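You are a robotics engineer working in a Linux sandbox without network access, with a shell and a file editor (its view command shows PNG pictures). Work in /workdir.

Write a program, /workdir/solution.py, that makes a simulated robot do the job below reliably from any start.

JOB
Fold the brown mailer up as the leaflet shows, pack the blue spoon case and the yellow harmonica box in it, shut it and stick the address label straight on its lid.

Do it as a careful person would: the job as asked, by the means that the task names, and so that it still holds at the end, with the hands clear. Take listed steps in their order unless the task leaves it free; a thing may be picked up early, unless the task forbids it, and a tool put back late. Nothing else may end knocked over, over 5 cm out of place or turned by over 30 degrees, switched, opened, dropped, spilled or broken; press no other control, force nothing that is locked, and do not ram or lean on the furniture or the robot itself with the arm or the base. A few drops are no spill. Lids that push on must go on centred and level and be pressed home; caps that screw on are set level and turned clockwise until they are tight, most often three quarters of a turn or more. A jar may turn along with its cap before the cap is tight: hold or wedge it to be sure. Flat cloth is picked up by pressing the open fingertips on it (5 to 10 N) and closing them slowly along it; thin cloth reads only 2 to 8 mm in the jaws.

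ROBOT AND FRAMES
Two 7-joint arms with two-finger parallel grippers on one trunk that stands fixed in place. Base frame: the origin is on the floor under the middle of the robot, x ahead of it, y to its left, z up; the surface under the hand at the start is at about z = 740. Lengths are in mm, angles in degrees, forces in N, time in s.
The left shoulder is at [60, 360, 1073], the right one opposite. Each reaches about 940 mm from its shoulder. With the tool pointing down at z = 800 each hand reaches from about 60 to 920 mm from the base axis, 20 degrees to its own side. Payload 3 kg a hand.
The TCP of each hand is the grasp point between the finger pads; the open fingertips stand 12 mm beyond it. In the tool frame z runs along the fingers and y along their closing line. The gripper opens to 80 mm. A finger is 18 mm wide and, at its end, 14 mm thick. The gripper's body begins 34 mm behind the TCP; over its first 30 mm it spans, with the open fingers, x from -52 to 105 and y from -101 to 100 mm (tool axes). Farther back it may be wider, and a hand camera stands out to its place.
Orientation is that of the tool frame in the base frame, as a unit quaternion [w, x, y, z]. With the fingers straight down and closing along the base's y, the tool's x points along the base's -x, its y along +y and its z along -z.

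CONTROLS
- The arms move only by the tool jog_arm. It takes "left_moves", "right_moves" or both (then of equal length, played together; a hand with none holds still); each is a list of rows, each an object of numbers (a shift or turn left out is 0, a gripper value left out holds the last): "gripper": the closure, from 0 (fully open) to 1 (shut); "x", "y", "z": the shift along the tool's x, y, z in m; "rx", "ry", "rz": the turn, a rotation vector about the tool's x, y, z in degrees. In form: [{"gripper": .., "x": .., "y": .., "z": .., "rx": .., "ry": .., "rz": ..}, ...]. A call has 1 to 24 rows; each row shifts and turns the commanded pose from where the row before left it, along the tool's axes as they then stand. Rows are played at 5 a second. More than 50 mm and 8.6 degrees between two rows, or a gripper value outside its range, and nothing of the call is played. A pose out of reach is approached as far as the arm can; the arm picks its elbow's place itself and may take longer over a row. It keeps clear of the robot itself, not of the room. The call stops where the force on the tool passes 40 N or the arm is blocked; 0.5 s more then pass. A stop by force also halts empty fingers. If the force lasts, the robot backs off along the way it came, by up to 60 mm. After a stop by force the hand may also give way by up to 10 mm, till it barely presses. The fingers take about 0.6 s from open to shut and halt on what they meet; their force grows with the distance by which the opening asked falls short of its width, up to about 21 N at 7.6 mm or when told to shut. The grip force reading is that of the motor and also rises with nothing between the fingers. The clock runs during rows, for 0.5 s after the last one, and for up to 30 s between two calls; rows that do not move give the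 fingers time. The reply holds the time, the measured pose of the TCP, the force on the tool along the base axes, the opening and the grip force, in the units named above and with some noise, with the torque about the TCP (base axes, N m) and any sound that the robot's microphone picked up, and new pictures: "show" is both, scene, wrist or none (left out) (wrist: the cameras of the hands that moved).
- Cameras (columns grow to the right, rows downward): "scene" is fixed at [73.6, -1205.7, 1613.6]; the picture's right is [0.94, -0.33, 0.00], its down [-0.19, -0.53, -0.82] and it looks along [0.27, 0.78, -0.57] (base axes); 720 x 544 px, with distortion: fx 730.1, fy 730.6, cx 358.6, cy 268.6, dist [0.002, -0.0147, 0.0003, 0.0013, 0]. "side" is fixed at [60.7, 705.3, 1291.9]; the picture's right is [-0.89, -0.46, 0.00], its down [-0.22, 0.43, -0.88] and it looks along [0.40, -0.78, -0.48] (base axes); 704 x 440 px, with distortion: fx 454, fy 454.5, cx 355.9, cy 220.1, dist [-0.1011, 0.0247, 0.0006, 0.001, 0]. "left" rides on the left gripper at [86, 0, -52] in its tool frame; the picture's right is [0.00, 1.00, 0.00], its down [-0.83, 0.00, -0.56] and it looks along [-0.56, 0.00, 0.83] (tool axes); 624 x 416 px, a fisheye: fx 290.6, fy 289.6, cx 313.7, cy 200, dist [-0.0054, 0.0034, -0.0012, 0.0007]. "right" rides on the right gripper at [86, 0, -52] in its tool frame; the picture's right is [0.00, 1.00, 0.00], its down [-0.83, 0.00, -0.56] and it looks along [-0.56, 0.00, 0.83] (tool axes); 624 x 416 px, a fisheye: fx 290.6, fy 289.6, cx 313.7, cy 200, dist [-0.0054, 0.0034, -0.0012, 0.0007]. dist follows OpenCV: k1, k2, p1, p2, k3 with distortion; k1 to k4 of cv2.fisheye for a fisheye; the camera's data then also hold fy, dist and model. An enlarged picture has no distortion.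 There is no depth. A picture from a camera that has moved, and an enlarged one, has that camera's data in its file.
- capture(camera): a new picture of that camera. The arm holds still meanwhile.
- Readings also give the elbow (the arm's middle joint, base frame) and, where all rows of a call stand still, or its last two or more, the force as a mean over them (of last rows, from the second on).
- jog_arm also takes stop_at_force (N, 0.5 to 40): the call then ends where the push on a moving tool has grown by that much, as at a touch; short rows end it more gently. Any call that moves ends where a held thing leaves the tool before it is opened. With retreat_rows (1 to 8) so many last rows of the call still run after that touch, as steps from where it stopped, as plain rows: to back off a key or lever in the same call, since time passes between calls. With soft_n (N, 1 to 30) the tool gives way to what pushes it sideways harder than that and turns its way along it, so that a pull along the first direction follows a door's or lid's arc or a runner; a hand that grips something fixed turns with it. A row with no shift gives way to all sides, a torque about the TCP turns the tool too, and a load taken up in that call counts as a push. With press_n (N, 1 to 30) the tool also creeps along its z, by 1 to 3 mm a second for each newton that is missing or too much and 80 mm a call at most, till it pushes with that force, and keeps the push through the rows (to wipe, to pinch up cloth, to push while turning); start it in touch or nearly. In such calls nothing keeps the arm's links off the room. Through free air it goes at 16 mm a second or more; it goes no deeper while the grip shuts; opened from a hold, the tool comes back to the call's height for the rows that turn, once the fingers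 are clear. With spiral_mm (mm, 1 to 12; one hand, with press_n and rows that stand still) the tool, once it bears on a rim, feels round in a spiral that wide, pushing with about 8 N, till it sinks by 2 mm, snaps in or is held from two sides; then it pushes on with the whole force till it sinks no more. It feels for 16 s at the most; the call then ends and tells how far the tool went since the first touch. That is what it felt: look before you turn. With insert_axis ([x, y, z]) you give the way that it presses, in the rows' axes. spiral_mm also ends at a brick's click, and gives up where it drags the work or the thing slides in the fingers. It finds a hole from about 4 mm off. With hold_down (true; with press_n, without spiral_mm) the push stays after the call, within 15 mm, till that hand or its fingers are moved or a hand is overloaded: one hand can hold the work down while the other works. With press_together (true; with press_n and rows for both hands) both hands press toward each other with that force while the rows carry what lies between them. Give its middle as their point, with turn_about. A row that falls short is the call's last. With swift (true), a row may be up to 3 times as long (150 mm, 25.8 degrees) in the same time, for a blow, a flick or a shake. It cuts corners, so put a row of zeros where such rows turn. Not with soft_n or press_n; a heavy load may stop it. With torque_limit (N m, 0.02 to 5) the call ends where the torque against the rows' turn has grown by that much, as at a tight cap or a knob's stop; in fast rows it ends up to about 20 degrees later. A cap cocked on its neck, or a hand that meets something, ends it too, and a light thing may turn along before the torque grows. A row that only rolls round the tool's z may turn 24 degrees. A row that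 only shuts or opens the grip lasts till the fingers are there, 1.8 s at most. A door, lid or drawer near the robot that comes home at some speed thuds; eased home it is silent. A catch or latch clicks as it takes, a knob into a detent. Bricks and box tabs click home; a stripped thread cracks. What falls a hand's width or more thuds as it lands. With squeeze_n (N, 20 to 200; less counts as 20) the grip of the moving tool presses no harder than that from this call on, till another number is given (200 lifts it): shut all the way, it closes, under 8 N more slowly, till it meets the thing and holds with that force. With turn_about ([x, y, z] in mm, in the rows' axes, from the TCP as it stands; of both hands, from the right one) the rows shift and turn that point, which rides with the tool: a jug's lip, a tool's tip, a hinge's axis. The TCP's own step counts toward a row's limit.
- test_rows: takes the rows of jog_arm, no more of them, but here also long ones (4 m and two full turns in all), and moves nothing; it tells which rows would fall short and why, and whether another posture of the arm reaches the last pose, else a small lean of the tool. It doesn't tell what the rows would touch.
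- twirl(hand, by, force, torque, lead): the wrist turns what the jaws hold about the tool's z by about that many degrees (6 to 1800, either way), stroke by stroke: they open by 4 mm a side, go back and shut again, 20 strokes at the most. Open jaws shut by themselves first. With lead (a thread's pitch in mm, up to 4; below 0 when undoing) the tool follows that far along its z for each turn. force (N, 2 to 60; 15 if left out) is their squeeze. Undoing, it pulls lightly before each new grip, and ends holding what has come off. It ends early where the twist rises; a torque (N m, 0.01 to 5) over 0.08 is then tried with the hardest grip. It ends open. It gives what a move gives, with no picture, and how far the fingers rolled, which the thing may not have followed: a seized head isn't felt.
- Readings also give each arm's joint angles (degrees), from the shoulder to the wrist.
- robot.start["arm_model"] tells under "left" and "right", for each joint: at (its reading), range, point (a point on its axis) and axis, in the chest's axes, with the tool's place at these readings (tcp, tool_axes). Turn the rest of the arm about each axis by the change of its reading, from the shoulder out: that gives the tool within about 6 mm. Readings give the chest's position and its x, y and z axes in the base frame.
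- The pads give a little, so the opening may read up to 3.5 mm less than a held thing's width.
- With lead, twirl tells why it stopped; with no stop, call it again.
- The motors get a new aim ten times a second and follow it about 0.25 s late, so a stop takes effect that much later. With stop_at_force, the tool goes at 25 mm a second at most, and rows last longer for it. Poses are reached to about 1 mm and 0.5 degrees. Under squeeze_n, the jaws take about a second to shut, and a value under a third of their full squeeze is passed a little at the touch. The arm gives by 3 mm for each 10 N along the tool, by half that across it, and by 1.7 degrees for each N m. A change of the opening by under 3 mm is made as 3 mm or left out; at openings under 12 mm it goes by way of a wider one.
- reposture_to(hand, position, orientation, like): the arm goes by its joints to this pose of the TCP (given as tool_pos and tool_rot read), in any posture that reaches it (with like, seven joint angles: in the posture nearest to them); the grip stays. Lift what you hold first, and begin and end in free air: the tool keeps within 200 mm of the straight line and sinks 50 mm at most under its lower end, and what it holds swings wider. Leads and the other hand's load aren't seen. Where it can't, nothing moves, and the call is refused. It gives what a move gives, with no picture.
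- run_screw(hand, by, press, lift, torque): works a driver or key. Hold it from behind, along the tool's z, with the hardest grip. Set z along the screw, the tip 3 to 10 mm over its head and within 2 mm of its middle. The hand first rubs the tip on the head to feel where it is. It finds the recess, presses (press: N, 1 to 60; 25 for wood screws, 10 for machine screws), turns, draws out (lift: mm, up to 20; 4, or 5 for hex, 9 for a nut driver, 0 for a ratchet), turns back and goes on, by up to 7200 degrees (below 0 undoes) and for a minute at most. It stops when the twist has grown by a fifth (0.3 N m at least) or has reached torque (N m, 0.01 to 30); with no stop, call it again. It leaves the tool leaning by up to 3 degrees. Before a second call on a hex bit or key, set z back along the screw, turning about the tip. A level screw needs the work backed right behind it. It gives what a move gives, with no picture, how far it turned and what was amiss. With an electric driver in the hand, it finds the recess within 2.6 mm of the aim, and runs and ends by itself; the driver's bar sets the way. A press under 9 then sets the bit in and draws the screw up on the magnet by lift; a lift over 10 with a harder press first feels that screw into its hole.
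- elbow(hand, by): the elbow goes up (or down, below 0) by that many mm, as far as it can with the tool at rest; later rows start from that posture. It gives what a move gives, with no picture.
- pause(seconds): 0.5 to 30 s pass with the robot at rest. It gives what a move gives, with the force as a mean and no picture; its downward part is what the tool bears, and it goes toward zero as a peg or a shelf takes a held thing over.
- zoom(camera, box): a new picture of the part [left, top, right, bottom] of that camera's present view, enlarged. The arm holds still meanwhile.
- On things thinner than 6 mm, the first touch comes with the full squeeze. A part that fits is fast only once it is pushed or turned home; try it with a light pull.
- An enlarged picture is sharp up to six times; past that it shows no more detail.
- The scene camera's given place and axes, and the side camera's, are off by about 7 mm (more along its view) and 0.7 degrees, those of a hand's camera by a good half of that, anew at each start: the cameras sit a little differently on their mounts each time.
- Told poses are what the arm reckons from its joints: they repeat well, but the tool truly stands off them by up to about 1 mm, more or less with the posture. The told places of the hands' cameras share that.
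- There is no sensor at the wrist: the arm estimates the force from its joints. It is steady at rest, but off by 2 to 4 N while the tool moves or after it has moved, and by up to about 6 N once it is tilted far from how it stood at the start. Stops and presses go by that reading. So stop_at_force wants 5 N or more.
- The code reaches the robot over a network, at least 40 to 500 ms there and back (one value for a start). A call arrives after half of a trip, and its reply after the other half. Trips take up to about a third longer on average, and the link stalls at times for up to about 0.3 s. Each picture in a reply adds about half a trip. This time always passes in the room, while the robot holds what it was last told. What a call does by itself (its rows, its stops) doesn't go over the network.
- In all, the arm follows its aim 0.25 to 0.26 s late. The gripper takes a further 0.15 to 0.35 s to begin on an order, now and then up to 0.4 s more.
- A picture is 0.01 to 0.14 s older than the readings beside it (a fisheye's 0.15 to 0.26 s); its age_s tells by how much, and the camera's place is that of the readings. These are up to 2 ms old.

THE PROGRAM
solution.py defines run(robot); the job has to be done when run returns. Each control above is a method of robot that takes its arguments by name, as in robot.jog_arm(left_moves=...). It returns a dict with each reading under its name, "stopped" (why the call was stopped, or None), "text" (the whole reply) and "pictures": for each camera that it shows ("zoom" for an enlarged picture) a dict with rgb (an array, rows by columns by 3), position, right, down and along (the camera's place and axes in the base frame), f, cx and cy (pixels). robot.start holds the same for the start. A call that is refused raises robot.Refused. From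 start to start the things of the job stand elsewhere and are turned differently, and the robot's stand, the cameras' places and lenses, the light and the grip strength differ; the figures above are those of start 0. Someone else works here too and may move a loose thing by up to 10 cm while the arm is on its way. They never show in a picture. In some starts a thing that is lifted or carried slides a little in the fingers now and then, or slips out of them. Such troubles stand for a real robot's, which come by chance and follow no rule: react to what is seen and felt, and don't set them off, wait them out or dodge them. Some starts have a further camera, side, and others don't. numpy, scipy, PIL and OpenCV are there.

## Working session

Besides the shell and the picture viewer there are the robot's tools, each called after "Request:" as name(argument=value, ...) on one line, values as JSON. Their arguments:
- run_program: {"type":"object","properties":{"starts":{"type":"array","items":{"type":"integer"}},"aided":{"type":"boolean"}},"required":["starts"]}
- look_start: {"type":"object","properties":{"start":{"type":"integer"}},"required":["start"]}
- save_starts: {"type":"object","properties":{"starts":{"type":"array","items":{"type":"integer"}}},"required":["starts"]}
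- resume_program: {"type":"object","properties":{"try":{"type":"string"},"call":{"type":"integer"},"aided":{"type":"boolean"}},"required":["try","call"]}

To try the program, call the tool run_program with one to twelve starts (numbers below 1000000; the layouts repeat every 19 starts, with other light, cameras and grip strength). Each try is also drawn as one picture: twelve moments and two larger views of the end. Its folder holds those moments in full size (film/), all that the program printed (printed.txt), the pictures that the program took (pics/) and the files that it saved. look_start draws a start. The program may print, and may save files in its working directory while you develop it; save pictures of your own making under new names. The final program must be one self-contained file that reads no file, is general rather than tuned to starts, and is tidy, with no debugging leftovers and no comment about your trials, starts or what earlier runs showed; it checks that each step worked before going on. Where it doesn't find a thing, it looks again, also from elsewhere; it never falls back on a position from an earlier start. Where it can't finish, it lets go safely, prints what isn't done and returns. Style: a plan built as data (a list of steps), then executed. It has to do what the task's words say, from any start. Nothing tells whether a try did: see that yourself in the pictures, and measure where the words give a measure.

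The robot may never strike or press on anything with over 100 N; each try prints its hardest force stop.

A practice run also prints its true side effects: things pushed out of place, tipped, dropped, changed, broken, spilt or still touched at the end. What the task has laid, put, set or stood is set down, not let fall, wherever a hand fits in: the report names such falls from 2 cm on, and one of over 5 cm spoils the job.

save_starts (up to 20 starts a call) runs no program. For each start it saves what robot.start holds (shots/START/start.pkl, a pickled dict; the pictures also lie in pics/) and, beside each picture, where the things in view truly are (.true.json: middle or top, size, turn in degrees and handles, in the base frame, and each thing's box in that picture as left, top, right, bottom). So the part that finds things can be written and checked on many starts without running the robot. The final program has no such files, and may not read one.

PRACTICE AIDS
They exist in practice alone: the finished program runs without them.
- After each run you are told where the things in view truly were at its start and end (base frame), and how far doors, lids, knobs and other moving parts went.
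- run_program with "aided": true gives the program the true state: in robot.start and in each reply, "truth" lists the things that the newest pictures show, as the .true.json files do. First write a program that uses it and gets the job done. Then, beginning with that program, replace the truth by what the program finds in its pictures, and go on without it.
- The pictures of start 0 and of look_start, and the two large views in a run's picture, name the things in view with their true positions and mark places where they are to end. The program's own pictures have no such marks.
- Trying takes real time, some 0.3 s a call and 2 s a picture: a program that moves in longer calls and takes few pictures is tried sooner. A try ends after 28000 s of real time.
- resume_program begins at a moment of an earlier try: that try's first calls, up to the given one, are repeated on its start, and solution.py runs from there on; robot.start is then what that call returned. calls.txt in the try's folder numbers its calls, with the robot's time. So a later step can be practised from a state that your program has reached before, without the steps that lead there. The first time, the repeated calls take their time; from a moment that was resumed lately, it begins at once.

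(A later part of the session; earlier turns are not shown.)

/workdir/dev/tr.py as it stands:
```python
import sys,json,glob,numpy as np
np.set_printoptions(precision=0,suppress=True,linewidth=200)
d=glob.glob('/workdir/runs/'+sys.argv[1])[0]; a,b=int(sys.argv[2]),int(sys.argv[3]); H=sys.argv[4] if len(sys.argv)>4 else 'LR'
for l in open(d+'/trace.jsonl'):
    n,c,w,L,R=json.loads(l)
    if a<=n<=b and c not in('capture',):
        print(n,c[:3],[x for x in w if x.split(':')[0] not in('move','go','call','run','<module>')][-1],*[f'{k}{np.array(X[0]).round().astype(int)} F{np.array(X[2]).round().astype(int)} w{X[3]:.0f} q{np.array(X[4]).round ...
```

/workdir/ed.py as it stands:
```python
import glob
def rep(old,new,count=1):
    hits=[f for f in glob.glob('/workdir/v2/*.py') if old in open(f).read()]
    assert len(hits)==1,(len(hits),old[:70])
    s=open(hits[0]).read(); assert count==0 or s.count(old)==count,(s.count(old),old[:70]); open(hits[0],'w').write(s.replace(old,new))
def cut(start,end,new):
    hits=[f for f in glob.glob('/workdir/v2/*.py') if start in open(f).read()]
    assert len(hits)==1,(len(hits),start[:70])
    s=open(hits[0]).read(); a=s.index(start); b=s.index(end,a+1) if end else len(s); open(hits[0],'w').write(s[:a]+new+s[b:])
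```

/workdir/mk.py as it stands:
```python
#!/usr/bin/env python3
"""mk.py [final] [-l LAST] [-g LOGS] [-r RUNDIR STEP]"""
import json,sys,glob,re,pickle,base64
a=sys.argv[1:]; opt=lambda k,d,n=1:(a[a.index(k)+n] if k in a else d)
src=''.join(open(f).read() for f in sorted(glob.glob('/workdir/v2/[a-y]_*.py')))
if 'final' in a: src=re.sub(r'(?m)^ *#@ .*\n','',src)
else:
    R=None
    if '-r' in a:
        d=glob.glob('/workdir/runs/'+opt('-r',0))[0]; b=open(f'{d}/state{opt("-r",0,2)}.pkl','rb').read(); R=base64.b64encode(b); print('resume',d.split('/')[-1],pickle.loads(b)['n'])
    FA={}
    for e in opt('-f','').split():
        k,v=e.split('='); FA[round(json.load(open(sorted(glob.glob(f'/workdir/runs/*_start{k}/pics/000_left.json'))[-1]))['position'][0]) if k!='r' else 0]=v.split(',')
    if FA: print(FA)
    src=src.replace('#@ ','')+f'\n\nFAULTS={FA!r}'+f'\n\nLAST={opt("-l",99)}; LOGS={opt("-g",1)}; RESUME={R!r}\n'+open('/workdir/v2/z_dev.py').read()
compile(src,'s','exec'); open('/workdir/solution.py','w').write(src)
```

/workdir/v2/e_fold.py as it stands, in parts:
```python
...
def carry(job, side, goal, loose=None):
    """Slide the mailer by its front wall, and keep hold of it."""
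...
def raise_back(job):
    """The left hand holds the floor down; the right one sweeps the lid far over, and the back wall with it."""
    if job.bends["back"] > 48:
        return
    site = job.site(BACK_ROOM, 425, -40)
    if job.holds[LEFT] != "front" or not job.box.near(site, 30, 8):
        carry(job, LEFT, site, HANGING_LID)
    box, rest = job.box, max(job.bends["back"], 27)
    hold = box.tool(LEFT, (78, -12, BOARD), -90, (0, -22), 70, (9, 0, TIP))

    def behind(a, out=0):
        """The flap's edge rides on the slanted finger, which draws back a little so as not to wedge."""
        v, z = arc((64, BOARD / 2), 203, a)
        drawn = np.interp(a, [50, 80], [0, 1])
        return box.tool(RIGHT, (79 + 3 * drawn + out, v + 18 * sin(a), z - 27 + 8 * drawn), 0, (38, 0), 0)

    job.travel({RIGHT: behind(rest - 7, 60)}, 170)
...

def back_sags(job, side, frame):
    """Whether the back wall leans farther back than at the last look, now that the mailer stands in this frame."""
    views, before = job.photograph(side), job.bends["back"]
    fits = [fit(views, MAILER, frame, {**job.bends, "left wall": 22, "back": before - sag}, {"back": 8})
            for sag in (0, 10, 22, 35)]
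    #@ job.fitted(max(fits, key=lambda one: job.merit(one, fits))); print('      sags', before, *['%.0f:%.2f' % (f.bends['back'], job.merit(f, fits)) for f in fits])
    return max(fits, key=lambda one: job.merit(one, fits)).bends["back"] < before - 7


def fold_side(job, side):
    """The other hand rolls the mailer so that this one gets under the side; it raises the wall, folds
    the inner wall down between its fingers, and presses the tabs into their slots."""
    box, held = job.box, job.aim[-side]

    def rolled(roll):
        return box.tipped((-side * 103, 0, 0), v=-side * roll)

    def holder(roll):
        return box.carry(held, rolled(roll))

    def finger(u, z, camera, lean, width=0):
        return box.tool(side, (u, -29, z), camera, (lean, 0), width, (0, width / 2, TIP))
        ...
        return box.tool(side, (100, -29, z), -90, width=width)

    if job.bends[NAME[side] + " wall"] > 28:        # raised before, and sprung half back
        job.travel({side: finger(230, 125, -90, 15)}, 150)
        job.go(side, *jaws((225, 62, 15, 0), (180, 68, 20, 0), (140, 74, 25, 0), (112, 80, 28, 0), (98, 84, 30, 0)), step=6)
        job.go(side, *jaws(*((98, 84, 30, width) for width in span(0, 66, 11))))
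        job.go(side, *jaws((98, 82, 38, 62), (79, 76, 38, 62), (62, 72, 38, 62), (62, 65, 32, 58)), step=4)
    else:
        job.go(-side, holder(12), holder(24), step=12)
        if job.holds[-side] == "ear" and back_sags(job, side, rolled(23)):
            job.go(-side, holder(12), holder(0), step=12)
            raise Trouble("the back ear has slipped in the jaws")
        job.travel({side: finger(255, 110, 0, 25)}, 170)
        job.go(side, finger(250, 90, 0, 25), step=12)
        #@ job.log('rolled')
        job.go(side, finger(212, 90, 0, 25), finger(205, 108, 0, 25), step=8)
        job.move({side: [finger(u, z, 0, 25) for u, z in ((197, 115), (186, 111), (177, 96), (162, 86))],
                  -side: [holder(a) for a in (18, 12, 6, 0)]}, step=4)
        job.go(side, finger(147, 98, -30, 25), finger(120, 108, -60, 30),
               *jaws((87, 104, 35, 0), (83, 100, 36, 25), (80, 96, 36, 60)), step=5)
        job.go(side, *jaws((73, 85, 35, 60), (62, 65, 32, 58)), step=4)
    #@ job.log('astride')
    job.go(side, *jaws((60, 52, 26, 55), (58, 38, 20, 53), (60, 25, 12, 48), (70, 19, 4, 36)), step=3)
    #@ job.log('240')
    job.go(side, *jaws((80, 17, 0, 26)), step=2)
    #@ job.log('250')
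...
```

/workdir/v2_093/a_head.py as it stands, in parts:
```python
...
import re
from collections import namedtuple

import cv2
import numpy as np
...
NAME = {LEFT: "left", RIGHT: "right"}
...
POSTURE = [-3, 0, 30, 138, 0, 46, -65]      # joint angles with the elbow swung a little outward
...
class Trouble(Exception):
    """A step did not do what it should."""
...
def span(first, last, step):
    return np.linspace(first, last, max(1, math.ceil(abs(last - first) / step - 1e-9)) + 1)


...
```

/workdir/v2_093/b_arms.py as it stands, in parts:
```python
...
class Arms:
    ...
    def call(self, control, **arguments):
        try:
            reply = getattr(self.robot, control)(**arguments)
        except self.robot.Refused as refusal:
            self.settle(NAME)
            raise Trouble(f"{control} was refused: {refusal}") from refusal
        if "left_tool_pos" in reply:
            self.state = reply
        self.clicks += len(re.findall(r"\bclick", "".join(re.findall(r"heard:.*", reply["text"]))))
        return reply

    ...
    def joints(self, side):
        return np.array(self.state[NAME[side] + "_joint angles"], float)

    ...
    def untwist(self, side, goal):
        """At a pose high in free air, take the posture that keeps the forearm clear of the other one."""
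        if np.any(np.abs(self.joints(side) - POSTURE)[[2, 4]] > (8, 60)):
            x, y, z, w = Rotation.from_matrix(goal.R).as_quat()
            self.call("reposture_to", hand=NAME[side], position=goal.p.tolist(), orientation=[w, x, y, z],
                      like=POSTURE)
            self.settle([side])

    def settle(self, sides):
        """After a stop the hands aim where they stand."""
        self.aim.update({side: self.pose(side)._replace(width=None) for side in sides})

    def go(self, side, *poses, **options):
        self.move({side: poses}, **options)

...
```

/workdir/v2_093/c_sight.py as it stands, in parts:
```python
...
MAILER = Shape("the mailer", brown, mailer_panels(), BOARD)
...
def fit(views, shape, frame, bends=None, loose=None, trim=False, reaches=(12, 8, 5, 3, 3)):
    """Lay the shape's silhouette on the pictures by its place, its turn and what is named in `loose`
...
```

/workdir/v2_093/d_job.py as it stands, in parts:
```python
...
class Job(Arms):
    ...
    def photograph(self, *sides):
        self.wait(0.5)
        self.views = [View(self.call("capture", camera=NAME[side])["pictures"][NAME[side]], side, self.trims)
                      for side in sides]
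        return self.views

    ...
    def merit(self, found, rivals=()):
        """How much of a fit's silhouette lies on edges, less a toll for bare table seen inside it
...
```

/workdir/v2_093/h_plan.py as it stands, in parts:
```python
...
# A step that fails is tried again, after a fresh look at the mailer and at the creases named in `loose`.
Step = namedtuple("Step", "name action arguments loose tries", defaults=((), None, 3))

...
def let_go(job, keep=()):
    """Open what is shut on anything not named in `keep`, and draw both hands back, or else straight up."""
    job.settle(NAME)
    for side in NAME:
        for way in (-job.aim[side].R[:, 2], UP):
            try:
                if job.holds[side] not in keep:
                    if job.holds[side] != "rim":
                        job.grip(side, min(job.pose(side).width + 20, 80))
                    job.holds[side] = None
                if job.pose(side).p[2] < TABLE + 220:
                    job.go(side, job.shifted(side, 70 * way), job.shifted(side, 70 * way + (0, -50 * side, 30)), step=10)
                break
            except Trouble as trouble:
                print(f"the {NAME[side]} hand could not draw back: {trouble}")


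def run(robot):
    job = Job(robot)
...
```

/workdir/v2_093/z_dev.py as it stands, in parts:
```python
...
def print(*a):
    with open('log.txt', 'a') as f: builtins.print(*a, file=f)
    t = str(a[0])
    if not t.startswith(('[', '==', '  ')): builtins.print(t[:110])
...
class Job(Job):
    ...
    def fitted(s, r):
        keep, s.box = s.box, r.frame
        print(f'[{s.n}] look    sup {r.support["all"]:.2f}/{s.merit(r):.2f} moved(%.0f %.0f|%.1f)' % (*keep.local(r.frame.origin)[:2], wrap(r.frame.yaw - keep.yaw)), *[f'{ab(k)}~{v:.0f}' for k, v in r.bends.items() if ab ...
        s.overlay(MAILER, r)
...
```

Request:
resume_program(try="093_start76", call=177, aided=true)

```text
start 76: the program ran to its end; ended at 443 s after 80 calls; force stops 0; side effects: sold box left back ear is still touched; picture: runs/094_start76/film.png
truly, at the start (base frame, mm): brown mailer middle [456.0, -197.0, 741.0], turned -41.0 degrees; blue spoon case middle [379.0, 305.0, 756.0], turned -179.0 degrees; brown mailer inside top [458.0, -194.0, 743.0], turned -41.0 degrees; yellow harmonica box middle [376.0, 217.0, 757.0], turned 174.0 degrees; address label middle [412.0, -521.0, 815.0], turned -59.0 degrees; brown mailer left lid wing middle [493.0, 18.0, 741.0], turned to 0.0 degrees (shut 90.0, open 0.0); brown mailer left back ear middle [420.0, -43.0, 741.0], turned to 0.0 degrees (shut 90.0, open 0.0); brown mailer lid middle [578.0, -58.0, 741.0], turned to 0.0 degrees (shut 90.0, open 0.0); label feeder middle [442.0, -503.0, 777.0], turned -59.0 degrees; brown mailer tuck flap middle [636.0, 9.0, 741.0], turned to -0.0 degrees (shut 90.0, open 0.0); brown mailer right front ear middle [492.0, -351.0, 741.0], turned to -0.0 degrees (shut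 90.0, open 0.0); brown mailer back wall middle [518.0, -127.0, 741.0], turned to -0.0 degrees (shut 90.0, open 0.0); brown mailer left outer wall middle [356.0, -110.0, 741.0], turned to 0.0 degrees (shut 90.0, open 0.0); brown mailer left wall top middle [331.0, -88.0, 741.0], turned to 0.0 degrees (shut 90.0, open 0.0); brown mailer right outer wall middle [556.0, -285.0, 741.0], turned to 0.0 degrees (shut 90.0, open 0.0); brown mailer left inner wall middle [307.0, -67.0, 741.0], turned to 0.0 degrees (shut 90.0, open 0.0)
truly, at the end (base frame, mm): brown mailer middle [526.0, -1.0, 742.0], turned -89.0 degrees; blue spoon case middle [378.0, 305.0, 756.0], turned -179.0 degrees; brown mailer inside top [530.0, -1.0, 743.0], turned -89.0 degrees; yellow harmonica box middle [375.0, 217.0, 757.0], turned 174.0 degrees; address label middle [412.0, -521.0, 815.0], turned -59.0 degrees; brown mailer left back ear middle [560.0, 99.0, 769.0], turned to 89.4 degrees (shut 90.0, open 0.0); brown mailer left outer wall middle [525.0, 131.0, 747.0], turned to 9.8 degrees (shut 90.0, open 0.0); brown mailer left front ear middle [489.0, 99.0, 771.0], turned to 88.4 degrees (shut 90.0, open 0.0); brown mailer left wall top middle [524.0, 164.0, 752.0], turned to 0.1 degrees (shut 90.0, open 0.0); brown mailer left lid wing middle [589.0, 113.0, 865.0], turned to -1.4 degrees (shut 90.0, open 0.0); brown mailer left inner wall middle [524.0, 195.0, 758.0], turned to 0.2 degrees (shut 90.0, open 0.0); brown mailer back wall middle [590.0, -1.0, 771.0], turned to 90.9 degrees (shut 90.0, open 0.0); brown mailer right lid wing middle [592.0, -114.0, 865.0], turned to -1.4 degrees (shut 90.0, open 0.0); brown mailer front wall middle [461.0, -2.0, 771.0], turned to 88.0 degrees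 (shut 90.0, open 0.0); brown mailer lid middle [590.0, -1.0, 863.0], turned to -1.0 degrees (shut 90.0, open 0.0); brown mailer tuck flap middle [590.0, -1.0, 951.0], turned to -0.0 degrees (shut 90.0, open 0.0)
truly, parts that move: brown mailer left lid wing turns from 90 (shut) to 0 (open) degrees: 0 at the start, -1.4 to 0.7 on the way, -1.4 at the end; brown mailer left back ear turns from 90 (shut) to 0 (open) degrees: 0 at the start, 0 to 155.9 on the way, 89.4 at the end; brown mailer lid turns from 90 (shut) to 0 (open) degrees: 0 at the start, -1.2 to 8.3 on the way, -1 at the end; brown mailer tuck flap turns from 90 (shut) to 0 (open) degrees: -0 at the start, -0 to -0 on the way, -0 at the end; brown mailer right front ear turns from 90 (shut) to 0 (open) degrees: -0 at the start, -44 to 155.6 on the way, 89.5 at the end; brown mailer back wall turns from 90 (shut) to 0 (open) degrees: -0 at the start, -0 to 106.7 on the way, 90.9 at the end; brown mailer left outer wall turns from 90 (shut) to 0 (open) degrees: 0 at the start, 0 to 23.6 on the way, 9.8 at the end; brown mailer left wall top turns from 90 (shut) to 0 (open) degrees: 0 at the start, 0 to 1.3 on the way, 0.1 at the end
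fold the right side: the back ear has slipped in the jaws
The mailer is folded, packed, shut and labelled.
```

```bash
cd /workdir; sed 's/ q[-0-9,]*//g' runs/094_start76/log.txt | cut -c1-200; ls runs/094_start76/fit*jpg
```

```text
== 7 fold the right side (call 177, 318 s) 
      site [524.   0.] blocked 0
[181] look    sup 0.73/0.73 moved(0 0|-0.0) lid~2 | box(-1 -1 2|-0|0) 
[186] righted L(-100 24 39)F(-1 1 3)w3 R(75 -64 47)F(1 3 -1)w3 box(-1 0 2|-0|0) back=91
[192] look    sup 0.56/0.56 moved(-1 1|-0.1) back~88 | box(-0 -1 1|-0|0) fron=86
[195] look    sup 0.44/0.39 moved(2 8|6.6) back~74 lwall~22 | box(-5 2 -2|0|22) lbear=84 back=75 lwall=21 ltop=1
      sags 87.93625873295274 74:0.30 76:-0.93 74:0.30 57:-0.07
fold the right side: the back ear has slipped in the jaws
   at ['fold_first_side:1091', 'fold_side:1039']
[197] FAILED  L(-100 22 38)F(-2 1 0)w3 R(140 18 243)F(1 2 -2)w80 box(7 8 2|6|0) lwall=5 ltop=0
[206] look    sup 0.55/0.54 moved(7 9|6.3) back~53 rtop~2 rinne~-1 | box(-0 -1 1|-1|0) back=56
      site [524.   0.] blocked 0
[210] pinch   L(-145 28 242)F(-1 0 -1)w80 R(77 -64 47)F(-0 2 0)w3 box(-0 -1 2|-1|0) fron=90
      via [534.1  -6.4] -83 [576.   -0.1] [524.   0.] cost 32 instead of 59
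[215] look    sup 0.70/0.70 moved(2 0|-0.1) back~48 lid~4 | box(-2 -0 2|0|0) back=52
[220] righted L(-100 24 39)F(0 1 1)w3 R(76 -64 47)F(1 2 -1)w3 box(-2 -0 2|0|0) lbear=91 back=91
[226] look    sup 0.60/0.60 moved(-1 1|0.1) back~87 | box(-1 -0 1|0|0) fron=86
[229] look    sup 0.47/0.45 moved(-6 1|1.3) lwall~22 | box(-2 -0 1|-0|23) lwall=23
      sags 87.21896949750635 87:0.27 87:0.28 71:-0.03 51:-0.28
[232] rolled  L(-115 23 38)F(1 2 2)w3 R(255 -30 102)F(3 3 1)w0 box(-8 1 43|1|24) 
[237] astride L(-99 23 39)F(-4 1 4)w3 R(94 -29 61)F(6 2 2)w57 box(1 3 1|1|0) lwall=10 rwall=90 rtop=75 rinne=11
  TEXT[238] stopped in row 13 (right hand): the held thing left the tool; the commanded pose is now the measured one
[240] 240     L(-100 23 39)F(-2 0 -1)w3 R(89 -29 31)F(1 2 4)w36 box(0 2 1|1|0) rtop=99 rinne=49
[242] 250     L(-100 23 39)F(-1 1 0)w3 R(93 -29 29)F(1 1 0)w27 box(0 2 1|1|0) rinne=59
[246] shut    L(-100 23 39)F(-3 1 0)w3 R(100 -28 35)F(1 1 -2)w12 box(1 2 2|1|1) rtop=70 rinne=106
  TEXT[247] heard: click, click
[247] z12     L(-100 23 39)F(-4 1 -1)w3 R(100 -29 32)F(6 -6 19)w9 box(0 2 1|1|0) rtop=80 rinne=100
[250] seated  L(-99 23 39)F(-1 1 -1)w3 R(98 -28 28)F(1 -3 16)w16 box(0 1 1|1|0) rtop=89 rinne=91
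[257] look    sup 0.53/0.52 moved(0 4|1.0) | box(0 -3 2|-0|0) 
      shows right wall 0.83 of 2527
The mailer is folded, packed, shut and labelled.
runs/094_start76/fit181l.jpg
runs/094_start76/fit192r.jpg
runs/094_start76/fit195r.jpg
runs/094_start76/fit206l.jpg
runs/094_start76/fit206r.jpg
runs/094_start76/fit215l.jpg
runs/094_start76/fit226r.jpg
runs/094_start76/fit229r.jpg
runs/094_start76/fit257r.jpg
```

```bash
cd /workdir; for d in runs/08[5-9]_* runs/09[0-3]_*; do [ -f $d/log.txt ] && sed 's/ q[-0-9,]*//g' $d/log.txt | awk '/^== 8 /{f=1} /^== 9 /{f=0} f' | grep -E '\] rolled' | head -1 | grep -o 'box([^)]*)' | tr '\n' ' '; done; echo; echo first; for d in runs/08[5-9]_* runs/09[0-3]_*; do [ -f $d/log.txt ] && sed 's/ q[-0-9,]*//g' $d/log.txt | awk '/^== 7 /{f=1} /^== 8 /{f=0} f' | grep -E '\] rolled' | head -1 | grep -oE 'box\([^)]*\)|back=[0-9]+' | tr '\n' ' '; done
```

```text
box(12 -2 8|-1|4) box(7 -1 44|-1|24) box(6 -2 44|-1|24) box(7 -1 44|-1|24) box(9 -1 43|0|24) box(7 -3 43|-0|24) box(9 -0 43|-0|24) box(7 -2 42|-0|23) box(5 -1 44|-1|24) box(8 -2 43|-1|24) box(7 -1 44|-0|24) box(8 0 43|-1|24) box(7 -2 45|-0|24) box(9 -1 44|-0|24) box(8 1 43|-0|24) box(8 -2 43|-0|24) box(5 -2 44|-1|24) box(6 -2 45|-1|24) box(8 -2 44|-0|24) box(6 -1 44|-1|24) box(7 -0 43|0|24) box(6 -1 44|-0|24) box(6 -2 44|-1|24) box(9 0 43|0|24) box(6 -2 42|-1|23) box(6 -1 44|-2|24) box(8 -1 43|-1|24) box(8 -0 44|-1|24) box(7 0 44|-0|24) box(6 -3 44|-0|24) box(8 -2 44|-1|24) box(7 -1 44|-1|24) box(6 -2 44|-1|24) box(6 0 44|-1|24) box(8 -2 43|-0|24) box(7 -2 44|-1|24) box(5 -2 44|1|24) box(8 -1 43|-1|24) box(8 -0 44|-0|24) box(7 -2 43|-0|24) box(7 -1 44|-0|24) box(6 -1 43|0|24) box(8 1 43|-0|24) box(8 1 43|-0|24) box(7 0 44|0|24) box(9 -1 45|-0|24) box(7 -0 44|0|24) 
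first
box(-6 2 43|2|23) box(-7 5 42|2|23) box(-7 2 42|2|23) box(-9 3 43|1|23) box(-8 0 42|1|23) box(-8 1 42|1|23) box(-8 3 43|1|23) box(-7 1 43|0|23) box(-9 2 43|2|23) box(-8 1 42|1|23) box(-6 1 43|1|24) box(-6 5 44|2|23) box(-8 1 42|1|23) box(-7 2 42|1|23) box(-6 3 43|2|23) box(-7 2 42|1|23) box(-7 5 43|2|23) box(-8 2 42|1|23) box(-9 1 43|1|23) box(-8 1 43|1|24) box(-7 4 42|1|23) box(-8 2 42|1|23) box(-6 3 42|2|23) box(-8 1 43|1|24) box(-8 3 42|1|23) box(-7 2 42|1|23) box(-7 3 42|1|23) box(-8 3 44|1|23) box(-8 2 43|1|23) box(-6 2 42|1|23) box(-8 3 42|1|23) box(-7 3 43|1|23) box(-8 2 43|1|23) box(-8 1 42|1|23) box(-8 3 43|1|23) box(-8 5 42|2|23) box(-7 4 42|2|23) box(-6 4 43|2|23) box(-7 2 42|2|23) box(-6 4 43|2|23) box(-5 6 44|2|23) box(-8 2 43|1|23) box(-7 5 43|3|23) box(-7 2 42|1|23) box(-7 3 42|1|23) box(-3 6 42|4|22) back=72 box(-6 2 42|2|23) box(-8 4 42|2|23) box(-9 1 42|0|23) box(-7 3 42|2|23) 
```

```bash
cd /workdir; grep -l "slipped out\|not in the jaws\|held thing left" runs/08[5-9]_*/log.txt runs/09[0-3]_*/log.txt | wc -l; grep -H "slipped out\|not in the jaws" runs/08[5-9]_*/log.txt runs/09[0-3]_*/log.txt | cut -c6-120
```

```text
36
089_start53/log.txt:fold the left side: the left wall is not in the jaws
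089_start54/log.txt:fold the left side: the left wall is not in the jaws
089_start62/log.txt:fold the left side: the left wall is not in the jaws
089_start62/log.txt:fold the left side: the left wall is not in the jaws
090_start68/log.txt:fold the right side: the right wall is not in the jaws
```

```bash
cd /workdir; f=$(grep -l "box(12 -2 8|-1|4)" runs/08*/log.txt); echo $f; sed 's/ q[-0-9,]*//g' $f | awk '/^== 8 /{f=1} /^== 9 /{f=0} f' | cut -c1-200 | head -30
```

```text
runs/085_start38/log.txt
== 8 fold the left side (call 223, 375 s)
[227] pinch   L(-98 22 38)F(-1 1 0)w3 R(76 -63 48)F(1 0 0)w3 box(4 1 2|0|0) fron=89
[233] look    sup 0.47 moved(8 2|1.1) | box(-3 -1 2|-1|0) 
[236] rolled  L(-256 -29 102)F(-1 0 0)w0 R(88 -67 59)F(1 2 1)w3 box(12 -2 8|-1|4) 
[240] open    L(-112 -28 89)F(-3 1 1)w60 R(67 -63 56)F(4 -0 18)w3 box(-4 2 2|-1|1) 
[243] 240     L(-90 -28 31)F(-2 1 -0)w36 R(66 -63 56)F(3 -1 20)w3 box(-5 2 2|-1|1) 
[245] 250     L(-94 -28 30)F(-0 1 -0)w26 R(66 -63 56)F(2 0 16)w3 box(-5 2 2|-1|1) 
[247] 260     L(-96 -28 33)F(0 1 0)w18 R(66 -63 56)F(3 -1 18)w3 box(-5 2 2|-1|1) lfear=93
  TEXT[248] stopped in row 4 (left hand): the held thing left the tool; the commanded pose is now the measured one
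[250] shut    L(-100 -29 35)F(-4 2 -2)w5 R(69 -64 56)F(4 -1 2)w3 box(-3 2 3|-1|1) 
[252] z11     L(-100 -28 27)F(-5 1 8)w5 R(68 -64 56)F(3 1 0)w3 box(-3 1 2|-1|0) lfear=96
[254] z7      L(-100 -28 23)F(-5 1 8)w5 R(68 -64 56)F(3 1 0)w3 box(-2 1 2|-1|0) 
[256] z3      L(-100 -27 22)F(-4 -2 14)w5 R(68 -64 56)F(3 2 -0)w3 box(-2 1 2|-2|0) 
[258] z0      L(-99 -27 22)F(-6 -1 21)w5 R(68 -64 56)F(3 2 -0)w3 box(-2 1 2|-2|0) 
[260] seated  L(-100 -28 22)F(-2 0 4)w16 R(68 -64 56)F(2 1 -0)w3 box(-3 1 2|-1|0) 
[262] 260     L(-96 -29 32)F(-2 0 -1)w19 R(67 -64 56)F(0 1 -1)w3 box(-3 1 2|-1|0) lfear=89
[264] shut    L(-101 -30 35)F(-4 1 -2)w5 R(68 -64 56)F(3 0 2)w3 box(-4 2 4|-1|1) lfear=95
[266] z11     L(-101 -28 25)F(-3 1 5)w5 R(68 -64 56)F(2 2 -0)w3 box(-3 1 2|-1|0) 
[268] z7      L(-100 -28 23)F(-4 1 8)w5 R(68 -64 56)F(2 1 0)w3 box(-3 1 2|-2|0) 
[270] z3      L(-100 -28 22)F(-6 -1 17)w5 R(68 -64 56)F(3 2 -0)w3 box(-3 1 2|-2|0) 
[272] z0      L(-100 -28 22)F(-6 -2 24)w5 R(68 -64 56)F(3 2 -0)w3 box(-3 1 2|-2|0) 
[274] seated  L(-100 -28 23)F(-2 2 5)w16 R(68 -64 56)F(2 1 0)w3 box(-3 1 2|-2|0) 
[276] 260     L(-97 -29 32)F(-2 0 -2)w19 R(68 -64 56)F(0 1 2)w3 box(-3 2 2|-1|0) lfear=89
[278] shut    L(-102 -29 35)F(-4 -0 -4)w5 R(68 -64 57)F(2 0 2)w3 box(-4 2 4|-1|1) lfear=95
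[280] z11     L(-101 -28 24)F(-2 -0 3)w5 R(68 -64 56)F(2 1 -1)w3 box(-3 2 2|-2|0) 
[282] z7      L(-101 -29 23)F(-3 -2 7)w5 R(68 -64 56)F(2 1 0)w3 box(-3 1 1|-1|0) 
[284] z3      L(-101 -29 22)F(-6 -3 17)w5 R(68 -64 56)F(2 1 -0)w3 box(-3 1 2|-2|0) 
[286] z0      L(-101 -28 22)F(-6 -2 23)w5 R(68 -64 56)F(3 2 -0)w3 box(-3 1 2|-2|0) 
[288] seated  L(-101 -29 22)F(-1 -0 5)w16 R(68 -64 56)F(3 1 0)w3 box(-3 1 2|-2|0) 
[295] look    sup 0.42 moved(-3 4|-1.3) | box(-1 -2 2|1|0) lfear=89
```

```bash
cd /workdir; cat > /tmp/e.py <<'EOF'
exec(open('/workdir/ed.py').read())
cut('def back_sags(','def fold_side(','''def roll_up(job, side, rolled):
    """The other hand rolls the mailer, to lift this side off the table. If it slips in the jaws, the mailer
    rolls less or its back wall sags; then it is set down again."""
    held, back = job.aim[-side], job.bends["back"]
    job.go(-side, *(job.box.carry(held, rolled(a)) for a in (12, 24)), step=12)
    views = job.photograph(side)
    guesses = [(23, 0), (15, 0), (5, 0)] + [(23, sag) for sag in (10, 22, 35) if not job.locked]
    fits = [fit(views, MAILER, rolled(roll), {**job.bends, "back": back - sag}, {} if job.locked else {"back": 8})
            for roll, sag in guesses]
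    found, (roll, _) = max(zip(fits, guesses), key=lambda pair: job.merit(pair[0], fits))
    #@ job.fitted(found); print('      rolls %.0f' % back, *['%d/%.0f:%.2f' % (g[0], f.bends['back'], job.merit(f, fits)) for f, g in zip(fits, guesses)])
    if roll < 23 or found.bends["back"] < back - 7:
        job.go(-side, *(job.box.carry(held, rolled(a)) for a in span(24, 23 - roll, 6)), step=12)
        raise Trouble("the mailer has slipped in the jaws")


''')
rep('''        job.go(-side, holder(12), holder(24), step=12)
        if job.holds[-side] == "ear" and back_sags(job, side, rolled(23)):
            job.go(-side, holder(12), holder(0), step=12)
            raise Trouble("the back ear has slipped in the jaws")
''','''        roll_up(job, side, rolled)
''')
rep('''    def holder(roll):
        return box.carry(held, rolled(roll))

''','')
rep('''-side: [holder(a) for a in (18, 12, 6, 0)]}''','''-side: [box.carry(held, rolled(a)) for a in (18, 12, 6, 0)]}''')
EOF
python3 /tmp/e.py; sed 's/ q[-0-9,]*//g' runs/093_start77/log.txt | awk '/^== 2 /{f=1} /^== 5 /{f=0} f' | cut -c1-190 | grep -v '^  TEXT\|^   at'
```

```text
== 2 raise the front wall (call 35, 49 s) 
[48] load    L(-0 -129 13)F(-1 -8 2)w0 R(-0 35 18)F(-1 3 11)w60 box(0 2 1|-0|0) 
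raise the front wall: stopped in row 11 (right hand): the force on the tool passed its limit at 40 N (the readings are from after the stop); the commanded pose is now the measured one
[49] FAILED  L(-0 -113 50)F(-1 1 2)w0 R(0 36 18)F(-3 3 1)w60 box(-0 6 1|-0|0) fron=11
[58] look    sup 0.97/0.97 moved(-1 6|0.1) fron~12 | box(0 -0 1|-0|0) 
[64] over    L(1 -39 28)F(-2 -3 22)w0 R(1 36 18)F(-1 6 15)w60 box(1 6 1|1|0) rfear=-40 fron=150 lfear=-40
[74] look    sup 0.95/0.95 moved(0 4|0.7) fron~82 lfear~-20 rfear~-19 | box(1 -0 1|-0|0) rfear=-18 fron=84 lfear=-18
      shows front 0.50 of 10405
== 3 crease the back wall (call 74, 124 s) 
      site [424. -40.] blocked 0
[78] pinch   L(-76 -64 48)F(1 -0 -0)w3 R(139 9 242)F(-2 1 0)w80 box(-0 -1 2|-0|0) fron=90
      via [433. -51.] -87 [428.5 -45.5] [424. -40.] cost 6 instead of 6
[83] look    sup 0.66/0.64 moved(0 -0|-0.2) back~1 | box(1 -1 2|0|0) 
[87] held    L(-76 -64 48)F(1 1 2)w3 R(66 88 17)F(-1 -4 15)w34 box(-0 -1 2|0|0) 
[89] lifted  L(-77 48 145)F(-3 -1 -1)w3 R(66 89 17)F(-1 1 12)w34 box(-0 33 58|-1|60) fron=85 back=60
crease the back wall: stopped in row 11 (left hand): the force on the tool passed its limit at 40 N (the readings are from after the stop); the commanded pose is now the measured one
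[93] FAILED  L(-76 -61 57)F(1 1 2)w3 R(266 88 122)F(-1 0 0)w34 box(-0 0 2|0|0) fron=93 back=25
[102] look    sup 0.84/0.84 moved(-0 1|0.4) back~25 lid~1 | box(0 -0 2|-0|0) fron=84
== 4 raise the back wall (call 102, 175 s) 
      site [424. -40.] blocked 0
[106] pinch   L(-76 -63 48)F(1 0 1)w3 R(140 19 242)F(-2 1 1)w80 box(-1 1 2|-0|0) fron=90
[110] look    sup 0.53/0.51 moved(0 3|0.2) back~32 lid~-9 | box(-1 -4 2|-0|0) 
[112] under   L(-76 -67 47)F(0 0 0)w3 R(87 242 98)F(0 -1 0)w0 box(-2 -3 2|1|1) back=32
[120] held    L(-78 -8 17)F(-2 -0 16)w70 R(87 242 98)F(-2 -0 0)w0 box(-6 -9 1|2|0) fron=84 back=27
[123] over    L(-78 -8 17)F(-2 -0 16)w70 R(90 12 183)F(-2 -1 1)w0 box(-6 -9 1|2|0) 
[131] look    sup 0.83/0.83 moved(-7 -8|2.2) back~28 lid~-0 | box(0 -0 2|-1|0) 
raise the back wall: the back wall does not stand
[131] FAILED  L(-132 34 242)F(-2 -1 -0)w80 R(148 22 242)F(-0 2 1)w80 box(0 -0 2|-1|0) 
[137] look    sup 0.84/0.84 moved(-0 0|-0.0) | box(0 -0 2|-1|0) 
      site [424. -40.] blocked 0
[141] pinch   L(-76 -64 49)F(1 1 2)w3 R(139 14 242)F(-1 -0 2)w80 box(-1 1 2|0|0) fron=90
      via [419.4 -33.6] -87 [421.7 -36.8] [424. -40.] cost 5 instead of 5
[146] look    sup 0.55/0.53 moved(2 3|0.1) back~32 lid~-8 | box(-2 -3 2|-0|0) 
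[148] under   L(-78 -67 48)F(-1 2 2)w3 R(86 243 95)F(-1 -0 -1)w0 box(-2 -3 2|1|1) back=32
[155] held    L(-78 -8 17)F(-2 -2 15)w70 R(87 241 96)F(-1 1 1)w0 box(-7 -9 1|2|0) fron=84 back=27
[158] over    L(-78 -8 17)F(-2 -2 15)w70 R(89 11 183)F(-1 0 -0)w0 box(-7 -9 1|2|0) 
[166] look    sup 0.83/0.83 moved(-7 -8|2.3) back~28 lid~0 | box(0 -1 2|-0|0) 
raise the back wall: the back wall does not stand
[166] FAILED  L(-132 34 242)F(-0 1 1)w80 R(147 22 243)F(-3 0 0)w80 box(0 -1 2|-0|0) 
[172] look    sup 0.83/0.83 moved(-0 -0|-0.0) | box(0 -1 2|-0|0) 
      site [424. -40.] blocked 0
[176] pinch   L(-76 -63 48)F(-1 -1 3)w3 R(140 15 242)F(0 1 1)w80 box(-1 0 2|-0|0) fron=90
      via [418.6 -34.8] -88 [421.3 -37.4] [424. -40.] cost 5 instead of 5
[181] look    sup 0.54/0.52 moved(2 3|-0.3) back~29 lid~-5 | box(-2 -3 2|0|0) back=25
[183] under   L(-77 -67 47)F(0 -0 1)w3 R(86 246 88)F(-1 -0 -1)w0 box(-2 -2 2|0|0) back=31
[190] held    L(-76 -8 17)F(-2 -1 16)w70 R(86 245 89)F(-2 -1 1)w0 box(-6 -7 1|1|0) fron=84 back=27
[193] over    L(-76 -8 17)F(-1 0 16)w70 R(90 12 184)F(2 3 3)w0 box(-5 -7 1|1|0) tuck=-10 lid=6 back=105
[202] look    sup 0.85/0.85 moved(-5 -7|1.4) back~55 lid~1 | box(-0 -0 1|-0|0) tuck=-1 lid=1 back=55
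```

```bash
cd /workdir; for d in runs/091_* runs/093_*; do sed 's/ q[-0-9,]*//g' $d/log.txt | awk '/^== 3 /{f=1} /^== 5 /{f=0} f' | grep -B1 -A0 -m1 '^== 4' | head -1 | grep -oE 'moved.*' | tr '\n' ' '; sed 's/ q[-0-9,]*//g' $d/log.txt | awk '/^== 4 /{f=1} /^== 5 /{f=0} f' | grep -m1 held | grep -oE 'box.*'; done
```

```text
moved(-1 -1|0.2) back~25 lid~3 | box(0 -0 2|0|0) fron=90 back=27 box(-2 -0 1|0|0) fron=85
moved(-0 -0|0.3) back~25 lid~2 | box(-1 0 2|-0|0) back=27 fron=90 box(-2 0 1|1|0) fron=86
moved(-1 -1|0.2) back~25 lid~4 | box(-1 1 2|-0|0) fron=90 back=28 box(-2 1 1|-0|0) fron=85
moved(1 -0|-0.3) back~25 lid~2 | box(0 1 2|0|0) back=27 fron=90 box(-1 1 1|1|0) fron=87
moved(-1 -3|0.0) back~26 lid~3 | box(-1 1 2|0|0) fron=90 back=27 box(-2 1 1|0|0) fron=85
moved(0 -1|0.1) back~26 lid~2 | box(0 1 2|0|0) fron=90 back=27 box(-1 1 1|0|0) fron=86
moved(0 -2|0.0) back~25 lid~2 | box(-0 -0 2|-0|0) back=27 fron=90 box(-2 0 1|1|0) fron=86
moved(-2 -2|0.4) back~26 lid~2 | box(-0 1 2|-0|0) fron=90 back=28 box(-0 1 1|-0|0) fron=86
moved(-0 -1|0.0) back~26 lid~1 | box(1 1 2|-0|0) back=27 fron=90 box(-0 1 1|1|0) fron=86
moved(1 0|0.3) back~26 lid~1 | box(-1 1 2|-0|0) back=27 fron=90 box(-2 1 1|1|0) fron=85
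moved(-0 -1|-0.1) back~26 lid~1 | box(0 1 1|1|0) back=27 fron=90 box(-1 1 1|1|0) fron=85
moved(0 -0|0.0) back~27 | box(1 1 2|-0|0) back=27 fron=90 box(-0 1 1|1|0) fron=86
moved(-1 -1|0.0) back~24 lid~4 | box(-0 0 2|0|0) fron=90 back=27 box(-0 0 1|0|0) fron=87
moved(0 -2|-0.2) back~26 | box(1 1 2|0|0) back=27 fron=90 box(1 1 1|1|0) fron=86
moved(-0 -2|0.5) back~25 lid~2 | box(0 1 2|-0|0) back=27 fron=90 box(-1 1 1|1|0) 
moved(-2 -2|0.4) back~25 lid~4 | box(0 0 2|-0|0) back=27 fron=90 box(-1 0 1|1|0) fron=86
moved(0 -2|0.1) back~26 lid~2 | box(-0 2 2|-0|0) back=27 fron=90 box(-1 2 1|1|0) fron=86
moved(-0 -2|0.0) back~26 lid~3 | box(-1 0 2|-0|0) back=28 fron=90 box(-1 1 1|1|0) fron=84
moved(1 0|-0.1) back~25 lid~2 | box(0 1 2|0|0) fron=90 back=26 box(-1 0 1|1|0) fron=85
moved(0 -2|-0.4) back~25 lid~4 | box(-0 -1 2|-0|0) back=27 fron=90 box(-0 0 1|-0|0) fron=85
moved(-0 1|0.4) back~25 lid~1 | box(0 -0 2|-0|0) fron=84 box(-6 -9 1|2|0) fron=84 back=27
moved(-1 -1|0.2) back~26 lid~1 | box(-0 1 2|-0|0) back=27 fron=90 box(-0 2 1|1|0) fron=86
moved(0 -1|-0.1) back~26 | box(-1 1 2|0|0) back=27 fron=90 box(-1 1 1|1|0) fron=87
moved(-2 -2|0.5) back~25 lid~3 | box(0 1 2|-0|0) fron=89 back=28 box(0 2 1|1|0) fron=86
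```

```bash
cd /workdir; grep -h -A2 "refused" runs/09*/log.txt runs/089*/log.txt | sed 's/ q[-0-9,]*//g' | cut -c1-330; n=$(grep -A2 refused runs/093_start69/log.txt | grep -o '^\[[0-9]*' | tr -d '['); python3 dev/tr.py 093_start69 $((n-4)) $((n+9))
```

```text
shut the lid: jog_arm was refused: row 1 steps farther than a row can; nothing moved
   at ['shut:1293', 'move:197', 'call:1540']
[475] FAILED  L(-174 72 101)F(-2 -2 -2)w0 R(11 -10 139)F(-0 0 2)w46 box(2 -21 1|-10|0) 
--
raise the back wall: reposture_to was refused: it found no way there; nothing moved
   at ['raise_back:949', 'look:611', 'rise:267']
[103] FAILED  L(-140 19 242)F(0 1 -1)w80 R(140 21 242)F(2 0 1)w80 box(-1 1 2|1|0) back=55 lid=1
99 pau wait:160 L[424 38 757] F[0 0 14] w70 q[-20 50 57 136 -107 48 118] R[442 -128 923] F[3 -3 1] w0 q[-8 -4 33 150 71 38 -125]
100 jog raise_back:947 L[424 38 757] F[0 2 15] w70 q[-20 50 57 136 -107 48 118] R[638 -215 879] F[2 -2 0] w0 q[-15 26 23 118 44 42 -119]
101 jog raise_back:948 L[434 38 777] F[-2 0 -1] w70 q[-22 47 59 136 -103 47 115] R[638 -216 878] F[3 -2 0] w0 q[-15 26 23 118 44 42 -119]
102 jog travel:255 L[452 101 982] F[1 0 0] w80 q[-58 56 100 135 -59 73 -15] R[452 -179 982] F[1 -1 0] w80 q[-2 -14 27 147 9 46 -72]
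103 elb raise_elbow:168 L[452 101 982] F[1 0 -1] w80 q[-109 8 143 140 -6 46 -52] R[452 -179 982] F[0 -2 1] w80 q[-2 -14 27 147 9 46 -72]
104 jog grip:186 L[452 101 982] F[1 0 0] w80 q[-109 8 143 140 -6 46 -52] R[452 -179 982] F[0 -2 1] w80 q[-2 -14 27 147 9 46 -72]
105 jog grip:186 L[452 101 982] F[1 0 0] w80 q[-109 8 143 140 -6 46 -52] R[452 -179 982] F[0 -2 1] w80 q[-2 -14 27 147 9 46 -72]
106 jog travel:255 L[452 101 982] F[1 -1 0] w80 q[-109 8 143 140 -6 46 -52] R[452 -179 982] F[0 -2 1] w80 q[-2 -14 27 147 9 46 -72]
107 elb raise_elbow:168 L[452 101 982] F[1 0 0] w80 q[-109 8 143 140 -6 46 -52] R[452 -179 982] F[0 -2 1] w80 q[-2 -14 27 147 9 46 -72]
108 rep untwist:174 L[452 100 982] F[-1 -1 -1] w80 q[2 -7 32 140 5 46 -60] R[452 -179 982] F[0 -1 1] w80 q[-2 -14 27 147 9 46 -72]
109 pau wait:160 L[452 100 982] F[-1 0 -1] w80 q[2 -7 32 140 5 46 -60] R[452 -179 982] F[0 -1 1] w80 q[-2 -14 27 147 9 46 -72]
112 jog travel:255 L[369 36 828] F[1 1 0] w40 q[13 14 31 151 4 10 -51] R[452 -178 982] F[2 -1 0] w80 q[-2 -14 27 147 9 46 -72]
```

```bash
cd /workdir; cat > /tmp/e.py <<'EOF'
exec(open('/workdir/ed.py').read())
rep('''    box, rest = job.box, max(job.bends["back"], 27)
''','''    box, rest = job.box, max(job.bends["back"] + 0.75 * job.bends["lid"], 27)       # the angle of the flap's edge
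''')
rep('''        except self.robot.Refused as refusal:
            self.settle(NAME)
''','''        except self.robot.Refused as refusal:
''')
rep('''        if np.any(np.abs(self.joints(side) - POSTURE)[[2, 4]] > (8, 60)):
            x, y, z, w = Rotation.from_matrix(goal.R).as_quat()
            self.call("reposture_to", hand=NAME[side], position=goal.p.tolist(), orientation=[w, x, y, z],
                      like=POSTURE)
            self.settle([side])
''','''        x, y, z, w = Rotation.from_matrix(goal.R).as_quat()
        for _ in range(3 if np.any(np.abs(self.joints(side) - POSTURE)[[2, 4]] > (8, 60)) else 0):
            with suppress(Trouble):     # the arm does not always find a way at once
                self.call("reposture_to", hand=NAME[side], position=goal.p.tolist(), orientation=[w, x, y, z],
                          like=POSTURE)
                self.settle([side])
                return
''')
rep('''from collections import namedtuple
''','''from collections import namedtuple
from contextlib import suppress
''')
rep('''                print(f"the {NAME[side]} hand could not draw back: {trouble}")
''','''                print(f"the {NAME[side]} hand could not draw back: {trouble}")
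                job.settle([side])
    job.settle(NAME)
''')
rep('defaults=((), None, 3)','defaults=((), None, 4)')
EOF
python3 /tmp/e.py; grep -n '"lid"' v2/e_fold.py v2/d_job.py | head; ./mk.py -g 1 -l 16 -r 093_start78 16
```

```text
v2/e_fold.py:126:        job.bends.update({"lid": LID_AT_REST - 90, "tuck": 64})
v2/e_fold.py:185:    box, rest = job.box, max(job.bends["back"] + 0.75 * job.bends["lid"], 27)       # the angle of the flap's edge
v2/e_fold.py:210:HANGING_LID = {"back": 8, "lid": 3}
v2/e_fold.py:211:UPRIGHT_LID = {"lid": 3}
v2/e_fold.py:212:SEESAW = {"back": (0, 15, 28, 45, 60, 15, 30), "base": (0, 0, 0, 0, 0, -15, -30), "lid": 3}
resume 093_start78 354
```

Request:
resume_program(try="093_start78", call=354, aided=true)

```text
start 78: the program ran to its end; ended at 683 s after 27 calls; force stops 0; side effects: none; picture: runs/095_start78/film.png
truly, at the start (base frame, mm): brown mailer middle [379.0, -101.0, 741.0], turned -88.0 degrees; blue spoon case middle [537.0, 272.0, 756.0], turned 67.0 degrees; brown mailer inside top [383.0, -101.0, 743.0], turned -88.0 degrees; yellow harmonica box middle [458.0, 311.0, 757.0], turned 60.0 degrees; address label middle [393.0, -478.0, 815.0], turned -58.0 degrees; sold tray middle [497.0, 292.0, 745.0], turned 64.0 degrees; brown mailer left lid wing middle [562.0, 19.0, 741.0], turned to 0.0 degrees (shut 90.0, open 0.0); brown mailer left back ear middle [467.0, 31.0, 741.0], turned to 0.0 degrees (shut 90.0, open 0.0); brown mailer left inner wall middle [372.0, 97.0, 741.0], turned to 0.0 degrees (shut 90.0, open 0.0); brown mailer left wall top middle [373.0, 65.0, 741.0], turned to 0.0 degrees (shut 90.0, open 0.0); brown mailer left outer wall middle [374.0, 32.0, 741.0],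 turned to 0.0 degrees (shut 90.0, open 0.0); brown mailer right lid wing middle [570.0, -208.0, 741.0], turned to 0.0 degrees (shut 90.0, open 0.0); brown mailer lid middle [564.0, -95.0, 741.0], turned to 0.0 degrees (shut 90.0, open 0.0); brown mailer right back ear middle [476.0, -226.0, 741.0], turned to 0.0 degrees (shut 90.0, open 0.0); brown mailer back wall middle [473.0, -98.0, 741.0], turned to -0.0 degrees (shut 90.0, open 0.0); brown mailer tuck flap middle [653.0, -91.0, 741.0], turned to -0.0 degrees (shut 90.0, open 0.0)
truly, at the end (base frame, mm): brown mailer middle [457.0, -8.0, 741.0], turned -90.0 degrees; blue spoon case middle [497.0, -9.0, 754.0], turned 90.0 degrees; brown mailer inside top [461.0, -8.0, 743.0], turned -90.0 degrees; yellow harmonica box middle [438.0, -11.0, 755.0], turned 90.0 degrees; address label middle [393.0, -478.0, 815.0], turned -58.0 degrees; brown mailer right wall top middle [457.0, -108.0, 801.0], turned to 86.2 degrees (shut 90.0, open 0.0); brown mailer left wall top middle [457.0, 92.0, 801.0], turned to 88.4 degrees (shut 90.0, open 0.0); brown mailer right lid wing middle [457.0, -100.0, 776.0], turned to 90.6 degrees (shut 90.0, open 0.0); brown mailer left lid wing middle [457.0, 83.0, 776.0], turned to 91.1 degrees (shut 90.0, open 0.0); brown mailer left outer wall middle [457.0, 95.0, 771.0], turned to 89.5 degrees (shut 90.0, open 0.0); brown mailer right outer wall middle [457.0, -112.0, 771.0], turned to 89.5 degrees (shut 90.0, open 0.0); brown mailer right inner wall middle [457.0, -105.0, 772.0], turned to 93.1 degrees (shut 90.0, open 0.0); brown mailer left inner wall middle [457.0, 88.0, 772.0], turned to 90.9 degrees (shut 90.0, open 0.0); brown mailer right back ear middle [492.0, -108.0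, 769.0], turned to 89.6 degrees (shut 90.0, open 0.0); brown mailer left back ear middle [492.0, 92.0, 769.0], turned to 89.6 degrees (shut 90.0, open 0.0); brown mailer left front ear middle [422.0, 92.0, 770.0], turned to 89.6 degrees (shut 90.0, open 0.0)
truly, parts that move: brown mailer left lid wing turns from 90 (shut) to 0 (open) degrees: 0 at the start, -1.7 to 160 on the way, 91.1 at the end; brown mailer left back ear turns from 90 (shut) to 0 (open) degrees: 0 at the start, 0 to 156.5 on the way, 89.6 at the end; brown mailer left inner wall turns from 90 (shut) to 0 (open) degrees: 0 at the start, 0 to 104.5 on the way, 90.9 at the end; brown mailer left wall top turns from 90 (shut) to 0 (open) degrees: 0 at the start, 0 to 99.2 on the way, 88.4 at the end; brown mailer left outer wall turns from 90 (shut) to 0 (open) degrees: 0 at the start, 0 to 90.4 on the way, 89.5 at the end; brown mailer right lid wing turns from 90 (shut) to 0 (open) degrees: 0 at the start, -1.5 to 158.9 on the way, 90.6 at the end; brown mailer lid turns from 90 (shut) to 0 (open) degrees: 0 at the start, -109.9 to 91.5 on the way, 91.5 at the end; brown mailer right back ear turns from 90 (shut) to 0 (open) degrees: 0 at the start, 0 to 154.7 on the way, 89.6 at the end
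The mailer is folded, packed, shut and labelled.
```

```bash
cd /workdir; sed 's/ q[-0-9,]*//g' runs/095_start78/log.txt | cut -c1-200; python3 dev/tr.py 095_start78 355 364
```

```text
== 16 shut the lid (call 354, 634 s) 
[359] 44      L(-100 -43 77)F(-1 -2 7)w0 R(13 -16 148)F(-0 1 0)w80 box(3 2 1|-0|0) lid=44 tuck=63
[362] folded  L(-100 -44 78)F(-2 1 -1)w0 R(12 -10 132)F(1 -1 2)w47 box(2 18 1|1|0) lid=52 tuck=78
[367] stop    L(-31 83 47)F(2 6 1)w80 R(11 -23 118)F(0 -3 4)w47 box(1 5 1|2|0) lid=56 tuck=105
[369] 75      L(-31 83 47)F(1 5 -1)w80 R(11 -37 84)F(1 -5 2)w44 box(-0 4 1|1|0) lid=76 tuck=112
[372] sprung  L(-30 80 46)F(3 -0 -0)w80 R(12 -36 92)F(1 -1 -3)w0 box(0 -1 1|1|0) lid=88 tuck=92
[375] pressed L(-30 80 46)F(3 -0 -1)w80 R(12 -36 71)F(1 -2 3)w0 box(0 -0 1|1|0) lid=92 tuck=88
[381] look    sup 0.75/0.75 moved(0 -1|0.2) lid~86 tuck~93 | box(-0 1 1|0|0) 
The mailer is folded, packed, shut and labelled.
355 jog travel:257 L[415 92 817] F[-3 2 8] w0 q[7 16 25 146 91 26 -147] R[600 -24 974] F[-1 -1 -1] w80 q[10 48 24 65 7 102 -58]
356 jog shut:1319 L[415 92 817] F[-3 2 7] w0 q[7 16 25 146 91 26 -147] R[569 -21 938] F[-2 1 0] w80 q[9 43 24 78 8 93 -59]
357 jog shut:1320 L[415 92 817] F[-3 2 8] w0 q[7 16 25 146 91 26 -147] R[491 -21 940] F[1 0 0] w80 q[7 30 27 101 12 83 -60]
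358 jog shut:1320 L[415 92 817] F[-2 1 7] w0 q[7 16 25 146 91 26 -147] R[441 -21 888] F[1 0 0] w80 q[8 24 28 118 12 65 -61]
360 jog shut:1322 L[414 92 818] F[0 2 -1] w0 q[7 16 25 146 91 26 -147] R[441 -21 888] F[1 0 1] w80 q[8 24 28 118 12 65 -61]
361 jog shut:1323 L[414 92 818] F[1 2 -1] w0 q[7 16 25 146 91 26 -147] R[447 -20 872] F[-1 -1 2] w47 q[12 17 26 131 4 39 -55]
363 jog shut:1325 L[414 160 840] F[0 1 -1] w0 q[2 7 21 153 82 33 -144] R[447 -20 872] F[-1 -2 2] w47 q[12 17 26 131 4 39 -55]
364 jog shut:1327 L[589 167 841] F[-1 1 -1] w0 q[4 24 12 126 49 33 -118] R[436 -20 858] F[0 -1 2] w47 q[18 15 23 138 -5 25 -46]
```

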